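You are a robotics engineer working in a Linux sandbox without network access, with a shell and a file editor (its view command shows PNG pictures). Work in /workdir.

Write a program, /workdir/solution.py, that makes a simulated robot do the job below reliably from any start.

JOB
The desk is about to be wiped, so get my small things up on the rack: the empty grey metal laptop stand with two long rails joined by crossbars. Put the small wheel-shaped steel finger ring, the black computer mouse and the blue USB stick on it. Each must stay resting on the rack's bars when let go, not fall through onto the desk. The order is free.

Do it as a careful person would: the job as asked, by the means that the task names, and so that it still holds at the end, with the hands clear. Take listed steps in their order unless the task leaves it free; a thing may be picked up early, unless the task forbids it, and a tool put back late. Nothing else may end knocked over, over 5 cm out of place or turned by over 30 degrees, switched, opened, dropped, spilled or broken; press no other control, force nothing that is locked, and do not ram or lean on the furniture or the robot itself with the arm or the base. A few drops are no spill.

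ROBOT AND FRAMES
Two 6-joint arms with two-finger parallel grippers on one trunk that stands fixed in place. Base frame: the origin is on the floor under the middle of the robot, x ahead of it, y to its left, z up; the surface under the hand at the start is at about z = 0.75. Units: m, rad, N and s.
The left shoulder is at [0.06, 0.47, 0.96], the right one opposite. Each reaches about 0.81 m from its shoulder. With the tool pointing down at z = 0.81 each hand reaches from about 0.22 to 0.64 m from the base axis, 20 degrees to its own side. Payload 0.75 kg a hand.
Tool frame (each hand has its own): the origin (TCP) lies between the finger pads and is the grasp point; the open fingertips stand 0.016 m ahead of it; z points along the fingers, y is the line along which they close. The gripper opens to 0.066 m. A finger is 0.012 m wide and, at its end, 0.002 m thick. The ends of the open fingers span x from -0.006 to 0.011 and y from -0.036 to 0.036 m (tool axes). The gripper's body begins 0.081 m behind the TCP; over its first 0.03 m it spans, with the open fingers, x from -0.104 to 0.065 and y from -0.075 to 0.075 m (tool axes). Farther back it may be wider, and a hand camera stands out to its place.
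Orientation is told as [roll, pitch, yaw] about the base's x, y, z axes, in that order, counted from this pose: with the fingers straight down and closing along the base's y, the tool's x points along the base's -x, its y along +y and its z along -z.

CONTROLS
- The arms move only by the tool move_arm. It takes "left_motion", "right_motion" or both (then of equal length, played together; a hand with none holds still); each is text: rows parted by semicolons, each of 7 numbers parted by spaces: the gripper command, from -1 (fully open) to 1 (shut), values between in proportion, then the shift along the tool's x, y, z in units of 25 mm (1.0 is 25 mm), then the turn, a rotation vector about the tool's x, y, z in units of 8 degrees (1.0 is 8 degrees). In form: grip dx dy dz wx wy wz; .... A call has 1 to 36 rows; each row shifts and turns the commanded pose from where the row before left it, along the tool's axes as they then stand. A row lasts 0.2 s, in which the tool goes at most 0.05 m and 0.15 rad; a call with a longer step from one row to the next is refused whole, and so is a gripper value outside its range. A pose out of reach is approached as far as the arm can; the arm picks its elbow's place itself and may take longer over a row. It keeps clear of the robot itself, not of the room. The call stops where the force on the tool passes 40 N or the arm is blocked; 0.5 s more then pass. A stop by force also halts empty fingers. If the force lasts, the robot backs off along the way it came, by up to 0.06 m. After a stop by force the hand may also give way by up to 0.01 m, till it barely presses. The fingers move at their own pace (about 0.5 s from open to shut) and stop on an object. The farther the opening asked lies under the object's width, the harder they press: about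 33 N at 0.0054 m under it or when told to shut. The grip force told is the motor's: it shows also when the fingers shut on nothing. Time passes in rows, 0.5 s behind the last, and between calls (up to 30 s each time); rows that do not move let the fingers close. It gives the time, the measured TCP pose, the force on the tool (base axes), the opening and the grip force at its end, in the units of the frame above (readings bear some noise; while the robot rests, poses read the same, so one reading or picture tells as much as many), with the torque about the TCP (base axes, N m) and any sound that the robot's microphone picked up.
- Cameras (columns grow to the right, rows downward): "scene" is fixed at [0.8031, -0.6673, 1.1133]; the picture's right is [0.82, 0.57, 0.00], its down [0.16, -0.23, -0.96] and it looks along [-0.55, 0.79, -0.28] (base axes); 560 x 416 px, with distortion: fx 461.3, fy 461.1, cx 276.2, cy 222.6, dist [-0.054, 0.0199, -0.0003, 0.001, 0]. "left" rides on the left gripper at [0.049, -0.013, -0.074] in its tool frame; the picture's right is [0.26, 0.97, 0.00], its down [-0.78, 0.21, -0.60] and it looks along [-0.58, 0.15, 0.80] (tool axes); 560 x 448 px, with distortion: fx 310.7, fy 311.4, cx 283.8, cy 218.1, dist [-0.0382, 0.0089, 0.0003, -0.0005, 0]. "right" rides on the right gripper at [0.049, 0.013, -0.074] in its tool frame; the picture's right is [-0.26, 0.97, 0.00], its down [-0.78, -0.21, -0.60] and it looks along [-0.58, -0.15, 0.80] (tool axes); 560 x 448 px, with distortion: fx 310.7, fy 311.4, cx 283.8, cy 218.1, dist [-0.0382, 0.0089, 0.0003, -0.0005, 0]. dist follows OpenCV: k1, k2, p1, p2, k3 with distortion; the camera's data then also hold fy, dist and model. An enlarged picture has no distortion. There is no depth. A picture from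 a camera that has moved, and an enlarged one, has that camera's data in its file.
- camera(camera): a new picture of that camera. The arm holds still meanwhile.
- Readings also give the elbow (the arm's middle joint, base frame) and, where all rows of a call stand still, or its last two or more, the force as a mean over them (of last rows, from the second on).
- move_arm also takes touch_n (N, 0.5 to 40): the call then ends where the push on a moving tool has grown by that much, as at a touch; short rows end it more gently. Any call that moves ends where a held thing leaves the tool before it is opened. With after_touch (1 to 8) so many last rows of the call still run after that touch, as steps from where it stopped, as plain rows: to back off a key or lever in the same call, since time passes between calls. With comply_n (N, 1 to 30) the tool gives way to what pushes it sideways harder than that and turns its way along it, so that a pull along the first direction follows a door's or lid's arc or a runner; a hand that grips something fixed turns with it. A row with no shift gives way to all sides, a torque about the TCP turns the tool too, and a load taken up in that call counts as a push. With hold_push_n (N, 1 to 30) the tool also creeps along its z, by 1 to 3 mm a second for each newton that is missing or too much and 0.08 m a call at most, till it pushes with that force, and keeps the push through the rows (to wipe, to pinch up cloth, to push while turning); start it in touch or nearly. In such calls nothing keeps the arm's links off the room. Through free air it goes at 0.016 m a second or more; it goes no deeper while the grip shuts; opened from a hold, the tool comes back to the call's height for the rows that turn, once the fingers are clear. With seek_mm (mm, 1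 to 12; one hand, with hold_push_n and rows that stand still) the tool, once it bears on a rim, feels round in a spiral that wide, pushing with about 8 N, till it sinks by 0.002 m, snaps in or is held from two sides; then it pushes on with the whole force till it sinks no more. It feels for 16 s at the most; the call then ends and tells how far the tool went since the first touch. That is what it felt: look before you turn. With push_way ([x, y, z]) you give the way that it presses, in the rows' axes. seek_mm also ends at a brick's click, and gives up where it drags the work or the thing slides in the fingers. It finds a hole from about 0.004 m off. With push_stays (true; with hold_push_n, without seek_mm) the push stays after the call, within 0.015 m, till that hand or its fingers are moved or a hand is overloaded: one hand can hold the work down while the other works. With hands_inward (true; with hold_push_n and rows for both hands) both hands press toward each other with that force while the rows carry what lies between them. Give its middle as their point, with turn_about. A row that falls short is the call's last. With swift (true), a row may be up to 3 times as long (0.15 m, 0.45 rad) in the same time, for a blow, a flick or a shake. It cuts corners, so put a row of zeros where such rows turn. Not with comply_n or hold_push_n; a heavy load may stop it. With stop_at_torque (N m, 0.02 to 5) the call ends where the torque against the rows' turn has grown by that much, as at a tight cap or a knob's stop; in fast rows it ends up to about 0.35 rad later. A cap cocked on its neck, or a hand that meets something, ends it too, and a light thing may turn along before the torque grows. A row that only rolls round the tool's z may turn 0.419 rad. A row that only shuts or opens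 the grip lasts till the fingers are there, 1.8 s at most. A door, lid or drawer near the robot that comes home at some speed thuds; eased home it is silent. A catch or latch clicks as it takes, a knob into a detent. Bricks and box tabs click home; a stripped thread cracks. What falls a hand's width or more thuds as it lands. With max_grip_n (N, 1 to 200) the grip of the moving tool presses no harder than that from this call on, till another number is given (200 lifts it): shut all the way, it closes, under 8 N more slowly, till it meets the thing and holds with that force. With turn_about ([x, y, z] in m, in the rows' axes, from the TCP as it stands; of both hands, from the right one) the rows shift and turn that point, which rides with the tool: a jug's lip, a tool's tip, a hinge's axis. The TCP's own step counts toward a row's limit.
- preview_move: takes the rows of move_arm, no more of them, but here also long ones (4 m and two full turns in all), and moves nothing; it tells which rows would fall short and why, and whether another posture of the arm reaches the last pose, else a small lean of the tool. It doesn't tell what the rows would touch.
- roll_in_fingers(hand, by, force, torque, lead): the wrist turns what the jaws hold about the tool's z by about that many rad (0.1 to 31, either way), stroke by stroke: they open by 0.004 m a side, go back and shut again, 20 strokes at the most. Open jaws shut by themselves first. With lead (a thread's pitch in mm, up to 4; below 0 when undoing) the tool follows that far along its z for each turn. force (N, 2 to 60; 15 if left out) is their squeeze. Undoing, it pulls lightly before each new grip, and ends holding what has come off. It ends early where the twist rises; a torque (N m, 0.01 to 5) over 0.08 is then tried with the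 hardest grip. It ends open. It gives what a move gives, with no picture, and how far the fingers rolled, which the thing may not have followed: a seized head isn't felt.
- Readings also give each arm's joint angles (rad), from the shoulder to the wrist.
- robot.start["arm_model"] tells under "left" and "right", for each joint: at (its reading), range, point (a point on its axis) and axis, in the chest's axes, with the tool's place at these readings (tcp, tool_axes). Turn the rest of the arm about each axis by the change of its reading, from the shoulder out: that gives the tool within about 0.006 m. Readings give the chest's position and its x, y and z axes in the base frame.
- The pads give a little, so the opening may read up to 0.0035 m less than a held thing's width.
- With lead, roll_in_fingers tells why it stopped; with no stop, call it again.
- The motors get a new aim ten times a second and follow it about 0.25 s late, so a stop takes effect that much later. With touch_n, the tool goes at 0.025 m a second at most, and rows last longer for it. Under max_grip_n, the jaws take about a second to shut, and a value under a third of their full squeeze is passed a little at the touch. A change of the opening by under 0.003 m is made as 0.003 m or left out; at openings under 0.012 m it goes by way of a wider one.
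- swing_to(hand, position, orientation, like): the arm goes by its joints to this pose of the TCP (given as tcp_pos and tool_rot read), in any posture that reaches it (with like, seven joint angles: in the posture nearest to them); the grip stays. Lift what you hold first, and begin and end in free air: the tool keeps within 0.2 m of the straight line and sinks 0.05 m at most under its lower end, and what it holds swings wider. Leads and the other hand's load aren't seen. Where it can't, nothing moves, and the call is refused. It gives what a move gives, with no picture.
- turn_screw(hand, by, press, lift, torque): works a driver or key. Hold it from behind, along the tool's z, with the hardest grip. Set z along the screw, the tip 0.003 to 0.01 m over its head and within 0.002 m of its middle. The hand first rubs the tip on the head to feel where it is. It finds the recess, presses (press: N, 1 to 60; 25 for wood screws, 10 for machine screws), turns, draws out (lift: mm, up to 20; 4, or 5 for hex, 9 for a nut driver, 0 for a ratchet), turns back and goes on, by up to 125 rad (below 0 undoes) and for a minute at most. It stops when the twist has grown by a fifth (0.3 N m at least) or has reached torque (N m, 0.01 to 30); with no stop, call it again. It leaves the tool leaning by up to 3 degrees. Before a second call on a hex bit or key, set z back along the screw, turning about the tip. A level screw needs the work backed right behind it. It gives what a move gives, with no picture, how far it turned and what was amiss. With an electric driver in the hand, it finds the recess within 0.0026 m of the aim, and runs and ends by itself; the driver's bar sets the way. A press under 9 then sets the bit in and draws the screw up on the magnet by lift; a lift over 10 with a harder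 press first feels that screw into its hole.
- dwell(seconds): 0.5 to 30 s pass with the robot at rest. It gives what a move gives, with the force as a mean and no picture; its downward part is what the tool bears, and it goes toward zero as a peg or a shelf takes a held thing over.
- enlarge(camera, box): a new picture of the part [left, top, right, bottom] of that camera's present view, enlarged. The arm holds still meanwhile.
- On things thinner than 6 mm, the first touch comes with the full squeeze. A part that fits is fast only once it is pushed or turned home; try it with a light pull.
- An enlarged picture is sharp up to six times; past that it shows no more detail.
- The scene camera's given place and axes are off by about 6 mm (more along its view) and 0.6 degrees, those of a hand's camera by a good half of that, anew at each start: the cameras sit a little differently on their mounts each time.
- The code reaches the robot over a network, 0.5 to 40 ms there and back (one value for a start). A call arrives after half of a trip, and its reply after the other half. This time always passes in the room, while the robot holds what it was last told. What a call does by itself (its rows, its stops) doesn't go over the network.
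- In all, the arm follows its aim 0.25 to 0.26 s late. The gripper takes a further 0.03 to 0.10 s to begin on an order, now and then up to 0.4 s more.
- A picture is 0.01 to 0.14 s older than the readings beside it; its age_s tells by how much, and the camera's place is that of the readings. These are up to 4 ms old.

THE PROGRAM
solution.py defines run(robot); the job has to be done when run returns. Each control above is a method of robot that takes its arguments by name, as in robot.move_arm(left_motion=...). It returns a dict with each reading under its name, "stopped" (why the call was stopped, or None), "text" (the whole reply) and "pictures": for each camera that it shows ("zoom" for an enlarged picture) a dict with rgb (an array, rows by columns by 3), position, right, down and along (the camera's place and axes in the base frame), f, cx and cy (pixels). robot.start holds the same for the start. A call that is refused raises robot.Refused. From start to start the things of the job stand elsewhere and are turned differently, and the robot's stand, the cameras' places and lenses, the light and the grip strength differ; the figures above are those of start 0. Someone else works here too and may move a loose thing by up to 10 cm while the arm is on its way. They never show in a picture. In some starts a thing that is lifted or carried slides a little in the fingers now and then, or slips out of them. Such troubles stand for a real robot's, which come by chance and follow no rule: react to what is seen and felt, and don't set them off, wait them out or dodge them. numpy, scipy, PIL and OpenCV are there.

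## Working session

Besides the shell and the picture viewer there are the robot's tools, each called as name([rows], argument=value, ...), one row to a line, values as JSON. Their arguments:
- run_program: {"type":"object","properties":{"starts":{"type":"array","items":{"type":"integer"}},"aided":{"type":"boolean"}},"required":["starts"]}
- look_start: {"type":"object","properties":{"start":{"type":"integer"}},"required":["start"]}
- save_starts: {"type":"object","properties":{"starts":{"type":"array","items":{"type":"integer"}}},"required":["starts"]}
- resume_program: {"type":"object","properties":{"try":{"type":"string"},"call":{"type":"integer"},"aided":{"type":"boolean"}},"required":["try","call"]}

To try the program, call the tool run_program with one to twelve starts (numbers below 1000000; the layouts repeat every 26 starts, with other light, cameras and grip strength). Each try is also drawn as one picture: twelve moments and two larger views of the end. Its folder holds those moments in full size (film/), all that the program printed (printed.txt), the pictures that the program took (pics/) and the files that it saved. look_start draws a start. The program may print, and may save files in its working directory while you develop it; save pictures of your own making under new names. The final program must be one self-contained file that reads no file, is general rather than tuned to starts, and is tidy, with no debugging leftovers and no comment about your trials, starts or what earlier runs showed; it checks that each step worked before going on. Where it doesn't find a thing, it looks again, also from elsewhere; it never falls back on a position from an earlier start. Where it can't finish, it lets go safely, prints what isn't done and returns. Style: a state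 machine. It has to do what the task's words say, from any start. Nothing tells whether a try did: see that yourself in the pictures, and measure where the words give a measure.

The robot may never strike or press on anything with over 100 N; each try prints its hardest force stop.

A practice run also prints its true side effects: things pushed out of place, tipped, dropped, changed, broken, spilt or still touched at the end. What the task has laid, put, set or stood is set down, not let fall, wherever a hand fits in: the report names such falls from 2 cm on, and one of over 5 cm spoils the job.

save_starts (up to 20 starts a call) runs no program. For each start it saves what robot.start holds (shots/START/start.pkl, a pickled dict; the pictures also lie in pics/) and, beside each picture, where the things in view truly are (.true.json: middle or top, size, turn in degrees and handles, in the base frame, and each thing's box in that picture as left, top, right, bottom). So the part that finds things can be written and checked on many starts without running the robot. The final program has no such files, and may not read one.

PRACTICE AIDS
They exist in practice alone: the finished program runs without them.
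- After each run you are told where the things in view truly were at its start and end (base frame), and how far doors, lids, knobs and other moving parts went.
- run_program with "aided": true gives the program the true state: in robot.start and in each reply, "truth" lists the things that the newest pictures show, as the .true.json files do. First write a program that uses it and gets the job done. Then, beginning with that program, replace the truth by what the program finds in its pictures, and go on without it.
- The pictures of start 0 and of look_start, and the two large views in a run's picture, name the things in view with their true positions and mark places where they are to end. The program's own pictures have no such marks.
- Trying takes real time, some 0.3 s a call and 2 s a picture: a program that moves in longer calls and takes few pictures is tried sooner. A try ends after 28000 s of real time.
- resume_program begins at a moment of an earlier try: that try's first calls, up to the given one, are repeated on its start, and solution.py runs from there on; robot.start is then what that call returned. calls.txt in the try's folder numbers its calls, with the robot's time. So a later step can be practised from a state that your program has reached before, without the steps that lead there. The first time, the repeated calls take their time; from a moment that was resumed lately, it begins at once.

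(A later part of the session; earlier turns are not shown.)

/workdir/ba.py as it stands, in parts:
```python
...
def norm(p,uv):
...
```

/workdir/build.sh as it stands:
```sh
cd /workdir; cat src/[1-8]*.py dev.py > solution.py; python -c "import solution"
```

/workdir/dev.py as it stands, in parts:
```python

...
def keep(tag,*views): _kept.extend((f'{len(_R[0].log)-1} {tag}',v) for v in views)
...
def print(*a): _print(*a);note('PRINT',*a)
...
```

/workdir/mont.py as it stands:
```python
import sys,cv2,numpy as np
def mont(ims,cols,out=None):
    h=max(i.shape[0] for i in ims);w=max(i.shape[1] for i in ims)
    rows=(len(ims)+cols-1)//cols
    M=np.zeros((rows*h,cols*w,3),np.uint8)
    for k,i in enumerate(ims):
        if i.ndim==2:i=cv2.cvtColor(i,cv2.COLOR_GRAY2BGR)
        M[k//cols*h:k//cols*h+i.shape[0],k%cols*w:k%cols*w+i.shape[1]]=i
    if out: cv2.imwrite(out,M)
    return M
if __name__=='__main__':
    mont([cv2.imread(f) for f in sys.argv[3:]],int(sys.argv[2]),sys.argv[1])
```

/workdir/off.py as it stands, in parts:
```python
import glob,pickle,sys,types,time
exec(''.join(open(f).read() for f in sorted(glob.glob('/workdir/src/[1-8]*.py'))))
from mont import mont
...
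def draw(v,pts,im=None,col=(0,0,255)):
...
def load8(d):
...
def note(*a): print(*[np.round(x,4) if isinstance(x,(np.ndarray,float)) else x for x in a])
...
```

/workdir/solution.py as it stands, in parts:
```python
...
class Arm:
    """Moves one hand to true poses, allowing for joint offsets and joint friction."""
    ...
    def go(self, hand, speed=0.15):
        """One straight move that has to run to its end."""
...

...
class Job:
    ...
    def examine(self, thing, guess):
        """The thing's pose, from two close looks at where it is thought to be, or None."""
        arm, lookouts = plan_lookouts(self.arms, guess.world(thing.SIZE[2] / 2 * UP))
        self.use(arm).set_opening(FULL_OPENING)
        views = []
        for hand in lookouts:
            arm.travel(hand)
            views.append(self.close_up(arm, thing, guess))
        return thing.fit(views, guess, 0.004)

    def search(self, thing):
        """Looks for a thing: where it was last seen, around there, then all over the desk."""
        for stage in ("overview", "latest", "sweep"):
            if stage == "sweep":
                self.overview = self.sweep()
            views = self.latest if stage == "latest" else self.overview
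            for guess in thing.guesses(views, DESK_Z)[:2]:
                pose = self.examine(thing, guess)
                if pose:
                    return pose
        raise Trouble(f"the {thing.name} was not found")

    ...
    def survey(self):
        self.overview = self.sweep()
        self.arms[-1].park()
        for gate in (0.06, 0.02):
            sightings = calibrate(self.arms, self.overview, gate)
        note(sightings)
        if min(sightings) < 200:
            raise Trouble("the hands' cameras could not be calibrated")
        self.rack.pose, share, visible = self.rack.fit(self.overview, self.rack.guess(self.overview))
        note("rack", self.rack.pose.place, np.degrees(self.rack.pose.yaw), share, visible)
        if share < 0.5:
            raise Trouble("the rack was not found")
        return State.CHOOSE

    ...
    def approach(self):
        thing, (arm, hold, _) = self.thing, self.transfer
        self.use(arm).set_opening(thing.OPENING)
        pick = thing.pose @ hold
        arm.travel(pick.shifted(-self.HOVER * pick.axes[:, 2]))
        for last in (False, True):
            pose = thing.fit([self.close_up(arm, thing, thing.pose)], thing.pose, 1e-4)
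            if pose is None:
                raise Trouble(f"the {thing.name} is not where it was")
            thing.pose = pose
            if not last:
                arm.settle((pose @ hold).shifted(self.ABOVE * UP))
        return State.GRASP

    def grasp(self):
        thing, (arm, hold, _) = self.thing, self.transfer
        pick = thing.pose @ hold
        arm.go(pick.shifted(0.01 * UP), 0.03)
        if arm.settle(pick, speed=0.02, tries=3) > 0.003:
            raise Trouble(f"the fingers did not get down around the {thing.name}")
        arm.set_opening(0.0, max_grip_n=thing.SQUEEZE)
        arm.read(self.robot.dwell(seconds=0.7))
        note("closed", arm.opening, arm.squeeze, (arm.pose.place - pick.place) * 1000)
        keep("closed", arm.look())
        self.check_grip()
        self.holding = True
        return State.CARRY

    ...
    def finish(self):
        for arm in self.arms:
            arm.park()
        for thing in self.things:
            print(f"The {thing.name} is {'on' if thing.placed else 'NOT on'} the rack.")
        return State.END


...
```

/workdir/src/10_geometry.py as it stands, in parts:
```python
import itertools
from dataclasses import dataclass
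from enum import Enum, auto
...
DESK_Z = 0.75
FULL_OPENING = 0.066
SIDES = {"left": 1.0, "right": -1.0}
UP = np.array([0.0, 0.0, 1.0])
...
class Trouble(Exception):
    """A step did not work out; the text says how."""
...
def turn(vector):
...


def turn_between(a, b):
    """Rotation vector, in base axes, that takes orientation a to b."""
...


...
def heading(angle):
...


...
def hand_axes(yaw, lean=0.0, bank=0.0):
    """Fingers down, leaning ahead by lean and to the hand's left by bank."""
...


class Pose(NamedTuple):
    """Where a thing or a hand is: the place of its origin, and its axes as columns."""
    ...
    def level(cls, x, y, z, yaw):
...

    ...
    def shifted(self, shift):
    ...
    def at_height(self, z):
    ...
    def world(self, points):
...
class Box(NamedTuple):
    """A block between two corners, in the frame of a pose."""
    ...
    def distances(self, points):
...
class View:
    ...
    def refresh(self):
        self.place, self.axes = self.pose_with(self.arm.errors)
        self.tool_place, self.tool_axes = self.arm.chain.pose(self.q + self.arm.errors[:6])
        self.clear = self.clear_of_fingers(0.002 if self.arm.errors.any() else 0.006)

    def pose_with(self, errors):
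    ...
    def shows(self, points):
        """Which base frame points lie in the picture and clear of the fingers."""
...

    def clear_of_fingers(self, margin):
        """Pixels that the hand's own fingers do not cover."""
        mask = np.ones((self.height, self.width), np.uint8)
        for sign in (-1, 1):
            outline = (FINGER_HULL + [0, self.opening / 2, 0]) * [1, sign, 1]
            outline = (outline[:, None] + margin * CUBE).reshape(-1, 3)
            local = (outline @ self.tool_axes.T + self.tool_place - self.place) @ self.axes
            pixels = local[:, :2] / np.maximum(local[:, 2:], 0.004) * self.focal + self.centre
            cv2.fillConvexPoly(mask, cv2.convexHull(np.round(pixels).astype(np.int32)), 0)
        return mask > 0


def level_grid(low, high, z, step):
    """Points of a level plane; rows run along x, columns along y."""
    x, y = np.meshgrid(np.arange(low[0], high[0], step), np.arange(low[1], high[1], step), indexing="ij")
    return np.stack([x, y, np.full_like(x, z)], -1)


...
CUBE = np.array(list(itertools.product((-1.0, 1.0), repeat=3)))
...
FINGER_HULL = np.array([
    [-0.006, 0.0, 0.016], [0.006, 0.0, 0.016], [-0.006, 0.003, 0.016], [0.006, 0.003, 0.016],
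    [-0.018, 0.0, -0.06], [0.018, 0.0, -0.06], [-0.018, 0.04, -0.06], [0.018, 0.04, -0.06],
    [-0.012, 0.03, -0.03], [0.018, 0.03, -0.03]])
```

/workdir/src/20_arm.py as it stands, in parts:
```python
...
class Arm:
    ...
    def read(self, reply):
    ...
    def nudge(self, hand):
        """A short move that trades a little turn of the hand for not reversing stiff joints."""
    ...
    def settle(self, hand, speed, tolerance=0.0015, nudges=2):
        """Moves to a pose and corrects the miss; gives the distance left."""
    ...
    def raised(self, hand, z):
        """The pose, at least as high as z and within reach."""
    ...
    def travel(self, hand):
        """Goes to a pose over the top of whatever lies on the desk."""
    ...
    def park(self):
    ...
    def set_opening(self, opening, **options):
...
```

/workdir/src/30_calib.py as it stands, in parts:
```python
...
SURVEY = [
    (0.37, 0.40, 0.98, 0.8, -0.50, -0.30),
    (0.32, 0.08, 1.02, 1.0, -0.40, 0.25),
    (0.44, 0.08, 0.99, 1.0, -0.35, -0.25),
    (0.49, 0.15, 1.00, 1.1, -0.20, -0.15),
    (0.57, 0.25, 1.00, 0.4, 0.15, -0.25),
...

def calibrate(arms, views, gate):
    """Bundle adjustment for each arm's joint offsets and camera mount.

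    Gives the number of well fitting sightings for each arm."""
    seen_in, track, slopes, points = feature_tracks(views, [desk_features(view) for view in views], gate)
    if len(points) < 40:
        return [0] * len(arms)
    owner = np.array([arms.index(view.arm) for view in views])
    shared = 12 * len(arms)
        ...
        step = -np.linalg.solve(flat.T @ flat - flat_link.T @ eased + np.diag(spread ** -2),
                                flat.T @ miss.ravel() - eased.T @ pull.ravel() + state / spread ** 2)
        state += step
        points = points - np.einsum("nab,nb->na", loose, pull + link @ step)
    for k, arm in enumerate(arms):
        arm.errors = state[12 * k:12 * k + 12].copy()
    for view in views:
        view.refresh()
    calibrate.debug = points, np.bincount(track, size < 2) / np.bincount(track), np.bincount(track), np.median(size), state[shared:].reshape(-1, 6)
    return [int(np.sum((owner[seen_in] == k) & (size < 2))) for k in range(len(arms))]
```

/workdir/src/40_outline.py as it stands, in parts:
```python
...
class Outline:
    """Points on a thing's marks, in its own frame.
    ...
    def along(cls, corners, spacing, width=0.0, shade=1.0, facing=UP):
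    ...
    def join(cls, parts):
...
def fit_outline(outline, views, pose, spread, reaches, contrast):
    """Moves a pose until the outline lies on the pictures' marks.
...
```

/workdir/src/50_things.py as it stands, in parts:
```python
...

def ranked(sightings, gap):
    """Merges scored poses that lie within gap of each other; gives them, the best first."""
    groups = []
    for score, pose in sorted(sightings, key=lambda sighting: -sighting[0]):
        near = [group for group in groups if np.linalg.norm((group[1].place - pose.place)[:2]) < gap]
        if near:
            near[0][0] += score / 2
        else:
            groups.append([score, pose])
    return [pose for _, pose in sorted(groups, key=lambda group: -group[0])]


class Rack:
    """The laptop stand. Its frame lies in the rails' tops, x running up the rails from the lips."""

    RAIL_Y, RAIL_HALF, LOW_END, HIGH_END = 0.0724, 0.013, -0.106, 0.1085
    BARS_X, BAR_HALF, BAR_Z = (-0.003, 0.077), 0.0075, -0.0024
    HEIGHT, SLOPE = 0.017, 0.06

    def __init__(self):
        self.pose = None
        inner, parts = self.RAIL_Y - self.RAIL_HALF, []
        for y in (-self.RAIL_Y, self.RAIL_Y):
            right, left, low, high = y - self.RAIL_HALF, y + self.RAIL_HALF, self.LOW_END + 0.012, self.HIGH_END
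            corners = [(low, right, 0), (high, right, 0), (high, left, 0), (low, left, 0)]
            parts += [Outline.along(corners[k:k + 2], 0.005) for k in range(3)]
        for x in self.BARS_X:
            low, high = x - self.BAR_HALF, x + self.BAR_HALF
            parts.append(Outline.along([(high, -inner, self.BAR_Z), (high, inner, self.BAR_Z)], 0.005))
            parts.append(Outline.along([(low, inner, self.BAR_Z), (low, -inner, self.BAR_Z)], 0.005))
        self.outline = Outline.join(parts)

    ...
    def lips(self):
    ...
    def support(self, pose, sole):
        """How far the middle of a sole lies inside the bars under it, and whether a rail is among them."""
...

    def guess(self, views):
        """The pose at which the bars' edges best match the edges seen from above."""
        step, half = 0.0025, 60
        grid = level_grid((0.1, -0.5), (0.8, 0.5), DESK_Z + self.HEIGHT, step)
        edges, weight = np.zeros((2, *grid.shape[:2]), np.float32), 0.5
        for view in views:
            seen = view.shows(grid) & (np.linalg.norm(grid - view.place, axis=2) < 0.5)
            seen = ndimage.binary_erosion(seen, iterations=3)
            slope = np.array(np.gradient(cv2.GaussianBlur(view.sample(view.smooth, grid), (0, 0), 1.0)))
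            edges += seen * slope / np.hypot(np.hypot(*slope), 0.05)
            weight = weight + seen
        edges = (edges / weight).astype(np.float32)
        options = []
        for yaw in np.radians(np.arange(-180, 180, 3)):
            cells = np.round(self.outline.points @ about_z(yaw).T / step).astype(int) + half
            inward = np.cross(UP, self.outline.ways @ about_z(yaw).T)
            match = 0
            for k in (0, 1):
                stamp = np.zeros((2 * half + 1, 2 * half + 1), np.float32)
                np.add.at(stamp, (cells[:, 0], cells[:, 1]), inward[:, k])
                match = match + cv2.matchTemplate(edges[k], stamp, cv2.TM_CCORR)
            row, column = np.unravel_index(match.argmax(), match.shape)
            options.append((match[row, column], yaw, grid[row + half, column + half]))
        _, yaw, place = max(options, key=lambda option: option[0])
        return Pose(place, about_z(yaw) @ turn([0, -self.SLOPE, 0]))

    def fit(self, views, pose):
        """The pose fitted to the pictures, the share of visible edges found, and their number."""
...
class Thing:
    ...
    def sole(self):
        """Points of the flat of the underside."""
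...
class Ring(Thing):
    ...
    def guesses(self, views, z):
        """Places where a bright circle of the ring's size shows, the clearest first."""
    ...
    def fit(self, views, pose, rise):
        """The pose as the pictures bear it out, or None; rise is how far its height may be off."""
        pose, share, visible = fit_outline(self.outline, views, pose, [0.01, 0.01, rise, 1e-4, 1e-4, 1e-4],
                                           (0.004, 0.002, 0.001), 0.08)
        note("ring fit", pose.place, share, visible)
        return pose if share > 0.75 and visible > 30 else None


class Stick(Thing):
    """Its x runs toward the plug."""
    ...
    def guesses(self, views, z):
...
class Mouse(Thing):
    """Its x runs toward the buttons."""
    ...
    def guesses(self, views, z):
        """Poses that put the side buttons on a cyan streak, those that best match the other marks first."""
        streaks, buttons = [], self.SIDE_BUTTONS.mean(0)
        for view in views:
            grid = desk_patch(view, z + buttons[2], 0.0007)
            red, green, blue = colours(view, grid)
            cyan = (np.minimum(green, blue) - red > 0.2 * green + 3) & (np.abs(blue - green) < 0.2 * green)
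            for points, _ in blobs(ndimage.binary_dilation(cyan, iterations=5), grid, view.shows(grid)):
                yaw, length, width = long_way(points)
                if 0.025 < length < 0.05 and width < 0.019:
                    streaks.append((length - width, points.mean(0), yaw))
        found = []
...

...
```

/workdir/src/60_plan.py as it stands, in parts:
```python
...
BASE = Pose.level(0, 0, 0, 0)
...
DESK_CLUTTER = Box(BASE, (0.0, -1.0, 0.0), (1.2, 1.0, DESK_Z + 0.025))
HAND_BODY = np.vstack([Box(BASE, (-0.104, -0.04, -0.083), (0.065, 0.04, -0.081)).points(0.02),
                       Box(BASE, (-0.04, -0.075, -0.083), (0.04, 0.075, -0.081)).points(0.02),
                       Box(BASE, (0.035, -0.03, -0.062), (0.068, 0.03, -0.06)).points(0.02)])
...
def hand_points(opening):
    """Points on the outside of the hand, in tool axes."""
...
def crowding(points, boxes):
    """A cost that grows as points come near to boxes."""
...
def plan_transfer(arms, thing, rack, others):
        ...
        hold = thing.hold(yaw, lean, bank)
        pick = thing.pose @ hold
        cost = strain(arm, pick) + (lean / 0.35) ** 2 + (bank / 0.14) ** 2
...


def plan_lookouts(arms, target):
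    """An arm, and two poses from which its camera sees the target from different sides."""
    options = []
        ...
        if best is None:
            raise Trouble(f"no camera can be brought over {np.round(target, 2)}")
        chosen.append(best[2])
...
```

```bash
cd /workdir && python - <<'E'
p='src/50_things.py';s=open(p).read()
a=s.index("def ranked(sightings, gap):");b=s.index("class Rack:")
s=s[:a]+'''def merged(sightings, gap, gain):
    """Scored poses, the best first; those within gap of a better one hand it the share gain of their score."""
    groups = []
    for score, pose in sorted(sightings, key=lambda sighting: -sighting[0]):
        near = [group for group in groups if np.linalg.norm((group[1].place - pose.place)[:2]) < gap]
        if near:
            near[0][0] += gain * score
        else:
            groups.append([score, pose])
    return sorted(groups, key=lambda group: -group[0])


'''+s[b:]
s=s.replace('''        self.pose = None
        inner, parts''','''        self.pose = None
        self.failures = 0
        inner, parts''')
s=s.replace('''    def guess(self, views):
        """The pose at which the bars\'''','''    def bears(self, thing):
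        """Whether a thing lies flat on the bars, with its middle well inside them."""
        local = self.pose.inverse @ thing.pose
        margin, _ = self.support(thing.pose, thing.sole())
        note("on rack", local.place * 1000, np.degrees([local.yaw, local.tilt]), margin)
        return -0.007 < local.place[2] < 0.006 and local.tilt < 0.15 and margin > thing.FIRM_MARGIN

    def guess(self, views):
        """The pose at which the bars\'''')
a=s.index('''    def fit(self, views, pose):
        """The pose fitted to the pictures, the share''');b=s.index("class Thing:")
s=s[:a]+'''    def fit(self, views, pose, rise):
        """The pose as the pictures bear it out, or None; rise is how far its height may be off."""
        pose, share, visible = fit_outline(self.outline, views, pose, [0.01, 0.01, rise, 6 * rise, 6 * rise, 0.05],
                                           (0.007, 0.004, 0.002), 0.1)
        note("rack fit", pose.place, np.degrees(Rotation.from_matrix(pose.axes).as_euler("xyz")), share, visible)
        return pose if share > 0.4 and visible > 15 else None


'''+s[b:]
s=s.replace('''        self.failures = 0

    def box(self, pose):''','''        self.failures = 0
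        self.failed_transfers = []

    def box(self, pose):''')
s=s.replace('''    def hold(self, yaw, lean, bank):''','''    def guesses(self, views, heights):
        """Poses at which the pictures seem to show the thing; clear ones near its last known place come first."""
        found = [group for z in heights for group in merged(self.sightings(views, z), 0.006, 0.5)]
        if self.pose:
            found = [(score / (1 + np.sum((pose.place - self.pose.place) ** 2) / 0.25 ** 2), pose) for score, pose in found]
        return [pose for _, pose in merged(found, 0.015, 0.0)]

    def hold(self, yaw, lean, bank):''')
a=s.index("        rim = [self.RADIUS * heading");b=s.index("        step, found = 0.0007, []")
s=s[:a]+'''        circle = np.array([heading(angle) for angle in np.linspace(0, 2 * np.pi, 49)])
        self.rim = Outline.along(self.RADIUS * circle + self.SIZE[2] * UP, 0.0013, self.WALL)
        self.edges = Outline.join([Outline.along((self.RADIUS + side) * circle + self.SIZE[2] * UP, 0.0013, shade=0)
                                   for side in (-self.WALL / 2, self.WALL / 2)])

    def sightings(self, views, z):
        """Scored places where a bright circle of the ring's size shows."""
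'''+s[b:]
s=s.replace("        return ranked(found, 0.006)","        return found")
a=s.index("        pose, share, visible = fit_outline(self.outline, views, pose, [0.01, 0.01, rise, 1e-4");b=s.index("class Stick(Thing):")
s=s[:a]+'''        spread, fits = [0.01, 0.01, rise, 5 * rise, 5 * rise, 1e-4], []
        for lift in (0.0, -1.5 * rise, 1.5 * rise):
            rough = fit_outline(self.rim, views, pose.shifted(lift * UP), spread, (0.004, 0.002, 0.001), 0.03)[0]
            fits.append(fit_outline(self.edges, views, rough, spread, (0.0007, 0.0004), 0.04))
        pose, share, visible = max(fits, key=lambda fit: fit[1])
        note("ring fit", pose.place, np.degrees(pose.tilt), share, visible)
        return pose if share > 0.5 and visible > 50 else None


'''+s[b:]
s=s.replace("    def sightings(self, view, z):\n        \"\"\"Poses of the blue","    def blue_patches(self, view, z):\n        \"\"\"Poses of the blue")
s=s.replace('''    def guesses(self, views, z):
        return ranked([(1 / np.linalg.norm(view.place - pose.place), pose)
                       for view in views for pose in self.sightings(view, z)], 0.02)
''','''    def sightings(self, views, z):
        return [(1 / np.linalg.norm(view.place - pose.place), pose)
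                for view in views for pose in self.blue_patches(view, z)]
''')
s=s.replace("for found in self.sightings(view, pose.place[2])","for found in self.blue_patches(view, pose.place[2])")
s=s.replace('''    def guesses(self, views, z):
        """Poses that put the side buttons on a cyan streak, those that best match the other marks first."""''','''    def sightings(self, views, z):
        """Poses that put the side buttons on a cyan streak, scored by how well the other marks match."""''')
s=s.replace("        return ranked(found, 0.02)","        return found")
open(p,'w').write(s)

p='src/60_plan.py';s=open(p).read()
s=s.replace('''def plan_transfer(arms, thing, rack, others):''','''def carry_height(thing, hold, goal, obstacles):
    """The lowest height at which a held thing and the hand pass all obstacles on the straight way to a goal."""
    points = np.vstack([thing.box(BASE).points(0.012), hold.world(hand_points(thing.SIZE[1]))])
    shift, spin = goal.place - thing.pose.place, turn_between(thing.pose.axes, goal.axes)
    swept = np.vstack([Pose(thing.pose.place + share * shift, turn(share * spin) @ thing.pose.axes).at_height(0.0).world(points)
                       for share in np.linspace(0, 1, 25)])
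    height = max(LOW_CARRY, thing.pose.place[2] + 0.015, goal.place[2] + 0.015)
    while min(box.distances(swept + height * UP).min() for box in obstacles) < 0.007 and height < LOW_CARRY + 0.04:
        height += 0.005
    return height


def plan_transfer(arms, thing, rack, others):''')
s=s.replace('''SIGHT = np.array([-0.025, 0.0, 0.115])''','''SIGHT = np.array([-0.025, 0.0, 0.115])
LOW_CARRY = DESK_Z + 0.043''')
s=s.replace('''            cost += crowding(pick.world(HAND_BODY), [DESK_CLUTTER]) / 10
''','''            cost += crowding(pick.world(HAND_BODY), [DESK_CLUTTER]) / 10
            cost += sum(failed.arm is arm and np.linalg.norm(turn_between(failed.hold.axes, hold.axes)) < 0.1
                        for failed in thing.failed_transfers)
''')
s=s.replace('''        if cost < least and transfer.arm.joints_for''','''        if cost < least:
            cost += (carry_height(thing, transfer.hold, resting, rack.lips() + others) - LOW_CARRY) / 0.003
        if cost < least and transfer.arm.joints_for''')
s=s.replace('''def plan_lookouts(arms, target):
    """An arm, and two poses from which its camera sees the target from different sides."""''','''def plan_lookouts(arms, target):
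    """An arm, and two poses from which its camera sees the target from different sides; None if there are none."""''')
s=s.replace('''            raise Trouble(f"no camera can be brought over {np.round(target, 2)}")''','''            return None''')
open(p,'w').write(s)
E
cat > src/70_job.py <<'E'


# ---------------------------------------------------------------- the job, as a state machine

class State(Enum):
    CALIBRATE = auto()
    FIND_RACK = auto()
    CHOOSE = auto()
    FIND = auto()
    APPROACH = auto()
    GRASP = auto()
    CARRY = auto()
    SET_DOWN = auto()
    VERIFY = auto()
    INSPECT = auto()
    PUT_BACK = auto()
    LET_GO = auto()
    FINISH = auto()
    END = auto()


class Job:
    MAX_FAILURES = 8
    HOVER, ABOVE = 0.065, 0.025
    HEIGHTS = DESK_Z + np.array([0.001, 0.01, 0.019, 0.028])

    def __init__(self, robot):
        self.robot = robot
        self.arms = [Arm(robot, side) for side in SIDES]
        self.rack, self.things = Rack(), [Mouse(), Stick(), Ring()]
        self.arm = self.thing = self.transfer = None
        self.overview, self.recent = [], []
        self.calibrated = self.holding = False
        self.setbacks = 0

    def run(self):
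        state = State.CALIBRATE
        while state is not State.END:
            note("--", state.name)
            try:
                state = getattr(self, state.name.lower())()
            except (Trouble, self.robot.Refused) as trouble:
                print(f"{state.name}: {trouble}")
                state = self.after_trouble(state)

    def after_trouble(self, state):
        """Counts a failure, and gives the state that deals with it."""
        if state is State.FINISH:
            return State.END
        if state in (State.CALIBRATE, State.FIND_RACK, State.LET_GO):
            self.setbacks += 1
        else:
            self.thing.failures += 1
            self.thing.placed = False
        if state in (State.GRASP, State.CARRY, State.SET_DOWN):
            self.thing.failed_transfers.append(self.transfer)
        self.recent = self.recent[:1]
        if state is State.LET_GO:
            return State.FINISH if self.setbacks > self.MAX_FAILURES else State.LET_GO
        return State.PUT_BACK if self.holding and state is not State.PUT_BACK else State.LET_GO

    # ------------------------------------------------------------ looking

    def use(self, arm, opening=FULL_OPENING):
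        """Takes up an arm, with the other one out of its way."""
        for other in self.arms:
            if other is not arm:
                self.arm = other
                other.park()
        self.arm = arm
        arm.set_opening(opening)

    def look(self):
        self.recent = [self.arm.look()] + self.recent[:7]
        return self.recent[0]

    def close_up(self, thing, pose):
        """An enlarged picture of the place where a thing is expected."""
        view, box = self.look(), thing.box(pose)
        zoom = self.arm.zoom(view, Box(pose, np.array(box.low) - 0.008, np.array(box.high) + 0.008).points(1.0))
        keep(thing.name, view, zoom or view)
        return zoom or view

    def sweep(self):
        """Pictures of the whole desk, from both hands; each further sweep takes them from slightly other places."""
        twist = 0.12 * np.sin(len(self.overview) / len(SURVEY))
        views = []
        for arm in self.arms:
            self.use(arm)
            for x, y, z, yaw, lean, bank in SURVEY:
                axes = hand_axes(yaw * arm.sign + twist, lean, bank * arm.sign)
                arm.travel(arm.raised(Pose(np.array([x, y * arm.sign, z]), axes), z))
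                views.append(self.look())
        self.overview = self.overview + views
        return views

    def look_around(self, place):
        """Pictures of the surroundings of a place."""
        views = []
        for angle in np.arange(6) * np.pi / 3:
            lookouts = plan_lookouts(self.arms, (place + 0.085 * heading(angle)) * [1, 1, 0] + (DESK_Z + 0.04) * UP)
            if lookouts:
                self.use(lookouts[0])
                self.arm.travel(lookouts[1][0])
                views.append(self.look())
                keep("around", views[-1])
        return views

    def examine(self, thing, guess):
        """The thing's pose, from two close looks at where it is thought to be, or None."""
        lookouts = plan_lookouts(self.arms, guess.world(thing.SIZE[2] / 2 * UP))
        if not lookouts:
            return None
        self.use(lookouts[0])
        views = []
        for hand in lookouts[1]:
            self.arm.travel(hand)
            views.append(self.close_up(thing, guess))
        return thing.fit(views, guess, 0.004)

    def candidates(self, thing):
        """Where a thing may be: as last seen, in the newest pictures, around there, anywhere on the desk."""
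        if thing.pose:
            yield thing.pose
            yield from thing.guesses(self.recent, self.HEIGHTS)[:2]
        yield from thing.guesses(self.overview[-2 * len(SURVEY):], [DESK_Z])[:2 * (thing.failures == 0)]
        if thing.pose:
            yield from thing.guesses(self.look_around(thing.pose.place), self.HEIGHTS)[:3]
        yield from thing.guesses(self.sweep(), self.HEIGHTS)[:4]

    def locate(self, thing):
        for guess in self.candidates(thing):
            note("guess", guess.place, np.degrees(guess.yaw))
            pose = self.examine(thing, guess)
            if pose:
                thing.pose = pose
                return
        thing.failures += 2
        raise Trouble(f"the {thing.name} was not found")

    def confirm_rack(self, views):
        """Checks that the rack still stands where it was seen."""
        self.rack.pose = self.rack.fit(views, self.rack.pose, 1e-4)
        if self.rack.pose is None:
            raise Trouble("the rack is not where it was")

    def others(self):
        return [other.box(other.pose) for other in self.things if other is not self.thing and other.pose]

    # ------------------------------------------------------------ handling

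    def move_held(self, pose, speed):
        """Brings the held thing to a pose, and checks that it is still there."""
        try:
            self.arm.go(pose @ self.transfer.hold, speed)
        finally:
            self.note_loss()
        if not self.holding:
            raise Trouble(f"the {self.thing.name} slipped out of the fingers")

    def note_loss(self):
        """If the fingers have shut on nothing, the thing is taken to lie below them."""
        if self.holding and self.arm.opening < 0.4 * self.thing.SIZE[1]:
            self.holding = False
            below = self.arm.pose @ self.transfer.hold.inverse
            self.thing.pose = Pose.level(*below.place[:2], DESK_Z + 0.005, below.yaw)

    def haul(self, start, goal):
        """Lifts the held thing and takes it to above a goal."""
        height = carry_height(self.thing, self.transfer.hold, start, goal, self.rack_parts + self.others())
        note("height", height)
        self.move_held(start.at_height(height), 0.05)
        keep("lifted", self.arm.look())
        self.move_held(goal.at_height(height), 0.08)

    def lower(self, goal):
        """Sets the held thing down from above a goal."""
        hand = goal @ self.transfer.hold
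        self.move_held(goal.shifted(0.01 * UP), 0.04)
        self.arm.nudge(hand.shifted(0.007 * UP))
        note("   above", (self.arm.pose.place - hand.place) * 1000)
        self.move_held(goal.shifted(-0.001 * UP), 0.02)
        note("   down", (self.arm.pose.place - hand.place) * 1000)
        if self.arm.pose.place[2] > hand.place[2] + 0.002:
            self.arm.nudge(hand)
            note("   nudged", (self.arm.pose.place - hand.place) * 1000)

    def release(self):
        """Opens the fingers and draws them off upward."""
        self.thing.pose = self.arm.pose @ self.transfer.hold.inverse
        self.arm.set_opening(min(self.thing.SIZE[1] + 0.014, FULL_OPENING))
        self.holding = False
        self.arm.go(self.arm.raised(self.arm.pose, self.arm.pose.place[2] + 0.04), 0.04)

    # ------------------------------------------------------------ the states

    def calibrate(self):
        self.sweep()
        self.arm.park()
        for gate in (0.06, 0.02):
            sightings = calibrate_arms(self.arms, self.overview, gate)
        note(sightings)
        if min(sightings) < 200:
            raise Trouble("the hands' cameras could not be calibrated")
        self.calibrated = True
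        for thing in self.things:
            thing.pose = next(iter(thing.guesses(self.overview, [DESK_Z])), None)
        return State.FIND_RACK

    def find_rack(self):
        views = self.sweep() if self.rack.seen else self.overview
        self.rack.seen = True
        self.rack.pose = self.rack.fit(views, self.rack.guess(views), 0.004)
        if self.rack.pose is None:
            raise Trouble("the rack was not found")
        self.rack_parts = self.rack.lips()
        return State.CHOOSE

    def choose(self):
        if self.setbacks > 3:
            return State.FINISH
        if not self.calibrated:
            return State.CALIBRATE
        if self.rack.pose is None:
            return State.FIND_RACK
        waiting = [thing for thing in self.things if not thing.placed and thing.failures < self.MAX_FAILURES]
        if not waiting:
            return State.INSPECT
        self.thing = min(waiting, key=lambda thing: thing.failures // 4)
        return State.FIND

    def find(self):
        self.locate(self.thing)
        if self.rack.bears(self.thing):
            return State.VERIFY
        self.transfer = plan_transfer(self.arms, self.thing, self.rack, self.others())
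        return State.APPROACH

    def approach(self):
        thing, (arm, hold, _) = self.thing, self.transfer
        self.use(arm, thing.OPENING)
        pick = thing.pose @ hold
        arm.travel(pick.shifted(-self.HOVER * pick.axes[:, 2]))
        for last in (False, True):
            pose = thing.fit([self.close_up(thing, thing.pose)], thing.pose, 1e-4)
            if pose is None:
                raise Trouble(f"the {thing.name} is not where it was")
            thing.pose = pose
            if not last:
                arm.settle((pose @ hold).shifted(self.ABOVE * UP), 0.05)
        return State.GRASP

    def grasp(self):
        thing, (arm, hold, _) = self.thing, self.transfer
        pick = thing.pose @ hold
        arm.settle(pick.shifted(0.01 * UP), 0.03, nudges=1)
        if arm.settle(pick, 0.02) > 0.004:
            raise Trouble(f"the fingers did not get down around the {thing.name}")
        arm.set_opening(0.0, max_grip_n=thing.SQUEEZE)
        arm.read(self.robot.dwell(seconds=0.7))
        note("closed", arm.opening, arm.squeeze, (arm.pose.place - pick.place) * 1000)
        keep("closed", arm.look())
        if abs(arm.opening - thing.SIZE[1] + 0.002) > 0.005:
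            raise Trouble(f"the fingers did not close on the {thing.name}")
        miss = pick.local(arm.pose.place) * [1, 0, 1]
        self.transfer = self.transfer._replace(hold=Pose(hold.world(miss), hold.axes))
        self.holding = True
        return State.CARRY

    def carry(self):
        self.haul(self.thing.pose, self.rack.pose @ self.transfer.goal)
        view = self.look()
        keep("carried", view)
        note("carried", self.arm.opening, self.arm.squeeze)
        self.confirm_rack([view])
        return State.SET_DOWN

    def set_down(self):
        self.lower(self.rack.pose @ self.transfer.goal)
        keep("down", self.arm.look())
        self.release()
        return State.VERIFY

    def verify(self):
        self.recent = []
        self.locate(self.thing)
        if not self.rack.bears(self.thing):
            raise Trouble(f"the {self.thing.name} does not rest firmly on the rack")
        self.confirm_rack(self.recent[:2])
        self.thing.placed = True
        return State.CHOOSE

    def inspect(self):
        """Looks once more at the things that were placed before the last one."""
        for thing in [thing for thing in self.things if thing.placed and thing is not self.thing]:
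            self.thing = thing
            self.verify()
        return State.FINISH

    def put_back(self):
        self.haul(self.arm.pose @ self.transfer.hold.inverse, self.thing.pose)
        self.lower(self.thing.pose)
        self.release()
        return State.CHOOSE

    def let_go(self):
        """Lowers whatever is still held until it touches, opens the hand and lifts it clear."""
        arm = self.arm
        while self.holding:
            below = (arm.pose @ self.transfer.hold.inverse).shifted(-0.008 * UP)
            self.move_held(below, 0.02)
            if below.place[2] < DESK_Z or arm.pose.place[2] > (below @ self.transfer.hold).place[2] + 0.005:
                self.release()
        arm.set_opening(max(arm.opening, self.thing.OPENING if self.thing else 0.0))
        arm.go(arm.raised(arm.pose, Arm.CRUISE), 0.05)
        return State.CHOOSE

    def finish(self):
        for thing in self.things:
            print(f"The {thing.name} is {'on' if thing.placed else 'NOT on'} the rack.")
        for arm in self.arms:
            arm.park()
        return State.END


def run(robot):
    Job(robot).run()
E
python - <<'E'
import os
os.chdir('/workdir')
p='src/30_calib.py';s=open(p).read()
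s=s.replace("def calibrate(arms","def calibrate_arms(arms")
s=''.join(l for l in s.splitlines(True) if 'calibrate.debug' not in l)
open(p,'w').write(s)
p='src/50_things.py';s=open(p).read()
s=s.replace('''        self.pose = None
        self.failures = 0
        inner, parts''','''        self.pose, self.seen = None, False
        inner, parts''')
open(p,'w').write(s)
p='src/60_plan.py';s=open(p).read()
s=s.replace("def carry_height(thing, hold, goal, obstacles):","def carry_height(thing, hold, start, goal, obstacles):")
a=s.index("    shift, spin = goal.place - thing.pose.place");b=s.index("    while min(box")
s=s[:a]+s[a:b].replace("thing.pose","start").replace("start.place[2] + 0.015, goal","goal")+s[b:]
s=s.replace("carry_height(thing, transfer.hold, resting,","carry_height(thing, transfer.hold, thing.pose, resting,")
open(p,'w').write(s)
E
sed -n '/^def carry_height/,/^def plan_transfer/p' src/60_plan.py; sh build.sh
cat > t.py <<'E'
from off import *
for d in ('009_start0','009_start7'):
    log,arms,views,more,T=load8(d)
    rack=Rack();rack.pose=rack.fit(views,rack.guess(views),0.004)
    for t,v in more:
        if t.split()[1] in('carried',): print(t);rack.fit([v],rack.pose,1e-4)
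    things=[Mouse(),Stick(),Ring()]
    for th in things:
        t0=time.time();th.pose=th.guesses(views,[DESK_Z])[0];t1=time.time();g=th.guesses(views,Job.HEIGHTS);print(th.name,th.pose.place,[x.place for x in g[:3]],t1-t0,time.time()-t1)
    for th in things:
        t0=time.time();tr=plan_transfer(list(arms.values()),th,rack,[o.box(o.pose) for o in things if o is not th]);print(time.time()-t0);th.pose=rack.pose@tr.goal
E
python t.py
```

```text
def carry_height(thing, hold, start, goal, obstacles):
    """The lowest height at which a held thing and the hand pass all obstacles on the straight way to a goal."""
    points = np.vstack([thing.box(BASE).points(0.012), hold.world(hand_points(thing.SIZE[1]))])
    shift, spin = goal.place - start.place, turn_between(start.axes, goal.axes)
    swept = np.vstack([Pose(start.place + share * shift, turn(share * spin) @ start.axes).at_height(0.0).world(points)
                       for share in np.linspace(0, 1, 25)])
    height = max(LOW_CARRY, goal.place[2] + 0.015)
    while min(box.distances(swept + height * UP).min() for box in obstacles) < 0.007 and height < LOW_CARRY + 0.04:
        height += 0.005
    return height


def plan_transfer(arms, thing, rack, others):
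rack fit [0.3599 0.033  0.767 ] [  0.9732  -2.6261 -17.682 ] 0.9305 1999
97 carried
rack fit [0.3602 0.0323 0.767 ] [  0.9737  -2.6261 -17.7158] 0.45 140
149 carried
rack fit [0.3583 0.0326 0.767 ] [  0.9739  -2.6265 -17.6933] 0.5 62
201 carried
rack fit [0.3609 0.0329 0.767 ] [  0.9728  -2.6264 -17.5621] 0.9706 34
mouse [0.6271 0.2054 0.7518] [array([0.6266, 0.2053, 0.7528]), array([0.6438, 0.2655, 0.7514]), array([0.61  , 0.2125, 0.7771])] 3.811617612838745 11.396111965179443
USB stick [ 0.3419 -0.2172  0.75  ] [array([ 0.3419, -0.2178,  0.751 ]), array([ 0.3434, -0.2339,  0.778 ])] 2.8915114402770996 11.480783462524414
ring [0.2628 0.2826 0.75  ] [array([0.2628, 0.2826, 0.751 ]), array([0.2691, 0.2635, 0.778 ]), array([0.4714, 0.0644, 0.778 ])] 2.59420108795166 9.414454460144043
plan mouse left 1.3 goal [ 0.037   0.     -0.0024] 0 pick rpy [ -5. -15.  19.]
0.2630436420440674
plan USB stick right 1.7 goal [-0.045  -0.0724  0.    ] 180 pick rpy [  0. -10.  28.]
0.06556534767150879
plan ring left 0.5 goal [-0.045   0.0724  0.    ] 60 pick rpy [ 0. 10.  0.]
0.5077569484710693
rack fit [ 0.4348 -0.0166  0.7665] [-0.2618 -3.8916  0.1199] 0.8329 2268
124 carried
rack fit [ 0.4353 -0.0156  0.7666] [-0.2605 -3.8923 -0.3285] 0.7083 144
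176 carried
rack fit [ 0.4356 -0.018   0.7665] [-0.2616 -3.8918 -0.3776] 0.7037 27
224 carried
rack fit [ 0.4332 -0.0153  0.7665] [-0.2617 -3.8916 -0.1567] 0.8889 54
mouse [0.6882 0.1534 0.7513] [array([0.6879, 0.1535, 0.7518]), array([0.6723, 0.1574, 0.7775]), array([0.6979, 0.2133, 0.7514])] 3.066650629043579 9.602099657058716
USB stick [ 0.4078 -0.2879  0.75  ] [array([ 0.4076, -0.2883,  0.751 ]), array([ 0.4006, -0.2723,  0.778 ])] 2.770357370376587 11.347721099853516
ring [0.2971 0.1729 0.75  ] [array([0.2971, 0.1726, 0.751 ]), array([0.3055, 0.1864, 0.778 ]), array([ 0.5353, -0.0882,  0.76  ])] 2.9708046913146973 10.599241256713867
plan mouse left 7.9 goal [ 0.037   0.     -0.0024] 0 pick rpy [-12. -34.  24.]
0.09055280685424805
plan USB stick right 1.2 goal [-0.045  -0.0724  0.    ] 0 pick rpy [  0.  -5. -90.]
0.12887907028198242
plan ring left 0.0 goal [-0.06    0.0724  0.    ] 0 pick rpy [0. 0. 0.]
0.5175981521606445
```

```bash
cd /workdir && cat > t.py <<'E'
from off import *
ims=[]
for d in ('009_start0','009_start7'):
    log,arms,views,more,T=load8(d)
    rack=Rack();rack.pose=rack.fit(views,rack.guess(views),0.004)
    for t,v in more:
        if t.split()[1] in('carried',):
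            P=rack.pose.world(rack.outline.points);im=draw(v,P[v.shows(P)]);im[~v.clear]=im[~v.clear]*[1,0.7,0.7];ims.append(cv2.resize(im,(420,336)))
mont(ims,3,'v/a.png')
E
python t.py >/dev/null
```

```text
(no output)
```

View /workdir/v/a.png

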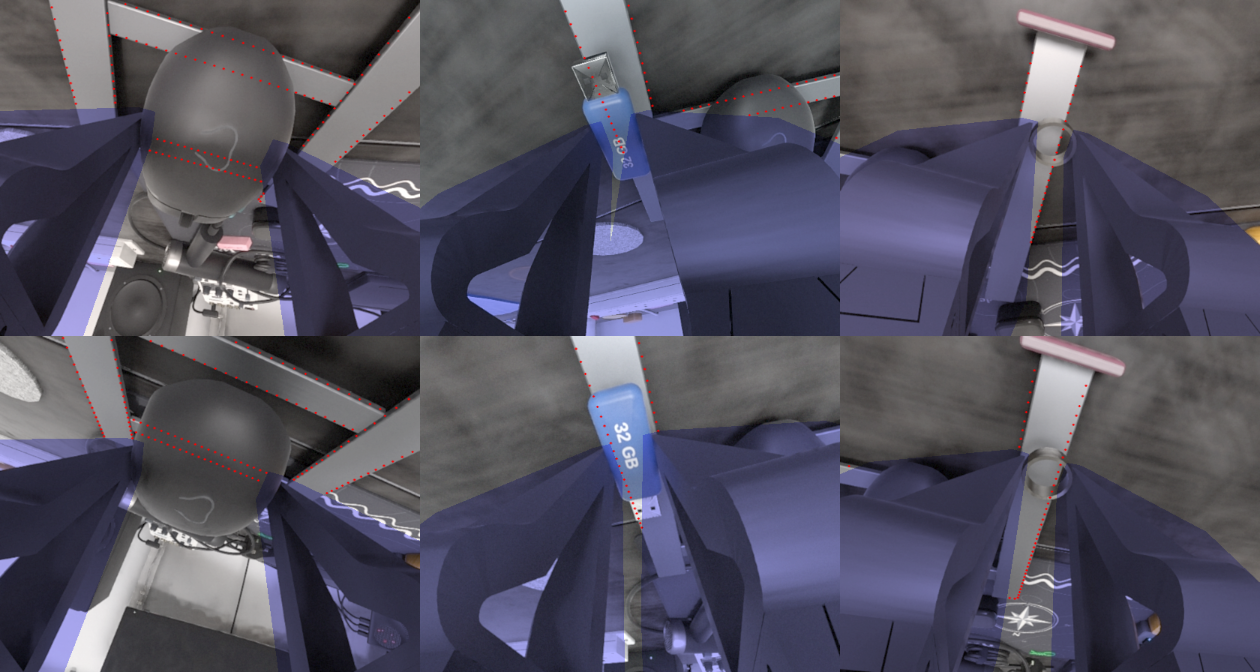

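```bash
cd /workdir && python - <<'E'
p='src/10_geometry.py';s=open(p).read()
s=s.replace("import itertools\n","import copy\nimport itertools\n",1)
a=s.index("    def clear_of_fingers(self, margin):");b=s.index("def level_grid(")
s=s[:a]+'''    def clear_of(self, hulls):
        """Pixels that the convex hulls of sets of base frame points do not cover."""
        mask = np.ones((self.height, self.width), np.uint8)
        for hull in hulls:
            local = (hull - self.place) @ self.axes
            pixels = local[:, :2] / np.maximum(local[:, 2:], 0.004) * self.focal + self.centre
            cv2.fillConvexPoly(mask, cv2.convexHull(np.round(pixels).astype(np.int32)), 0)
        return mask > 0

    def without(self, boxes):
        """The same view, with the parts that boxes cover left out."""
        view = copy.copy(self)
        view.clear = self.clear & self.clear_of([box.points(1.0) for box in boxes])
        return view


'''+s[b:]
s=s.replace('''        self.tool_place, self.tool_axes = self.arm.chain.pose(self.q + self.arm.errors[:6])
        self.clear = self.clear_of_fingers(0.002 if self.arm.errors.any() else 0.006)
''','''        self.hand = self.arm.chain.pose(self.q + self.arm.errors[:6])
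        margin = 0.002 if self.arm.errors.any() else 0.006
        finger = (FINGER_HULL[:, None] + [0, self.opening / 2, 0] + margin * CUBE).reshape(-1, 3)
        self.clear = self.clear_of([self.hand.world(finger * [1, side, 1]) for side in (-1, 1)])
''')
open(p,'w').write(s)
p='src/70_job.py';s=open(p).read()
s=s.replace('''    def confirm_rack(self, views):
        """Checks that the rack still stands where it was seen."""
        self.rack.pose = self.rack.fit(views, self.rack.pose, 1e-4)
''','''    def confirm_rack(self, views, pose):
        """Checks that the rack still stands where it was seen, behind the thing at this pose."""
        hiding = [self.thing.box(pose), *self.others()]
        self.rack.pose = self.rack.fit([view.without(hiding) for view in views], self.rack.pose, 1e-4)
''')
s=s.replace("self.confirm_rack([view])","self.confirm_rack([view], view.hand @ self.transfer.hold.inverse)").replace("self.confirm_rack(self.recent[:2])","self.confirm_rack(self.recent[:2], self.thing.pose)")
open(p,'w').write(s)
p='src/50_things.py';s=open(p).read()
s=s.replace("return pose if share > 0.4 and visible > 15 else None","return pose if share > 0.5 or visible < 10 else None")
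open(p,'w').write(s)
E
grep -n "tool_place\|tool_axes" src/*.py; sh build.sh
```

```text
src/10_geometry.py:122:        self.tool = Rotation.from_matrix(chest @ np.array(model["tool_axes"]).T).as_matrix()
```

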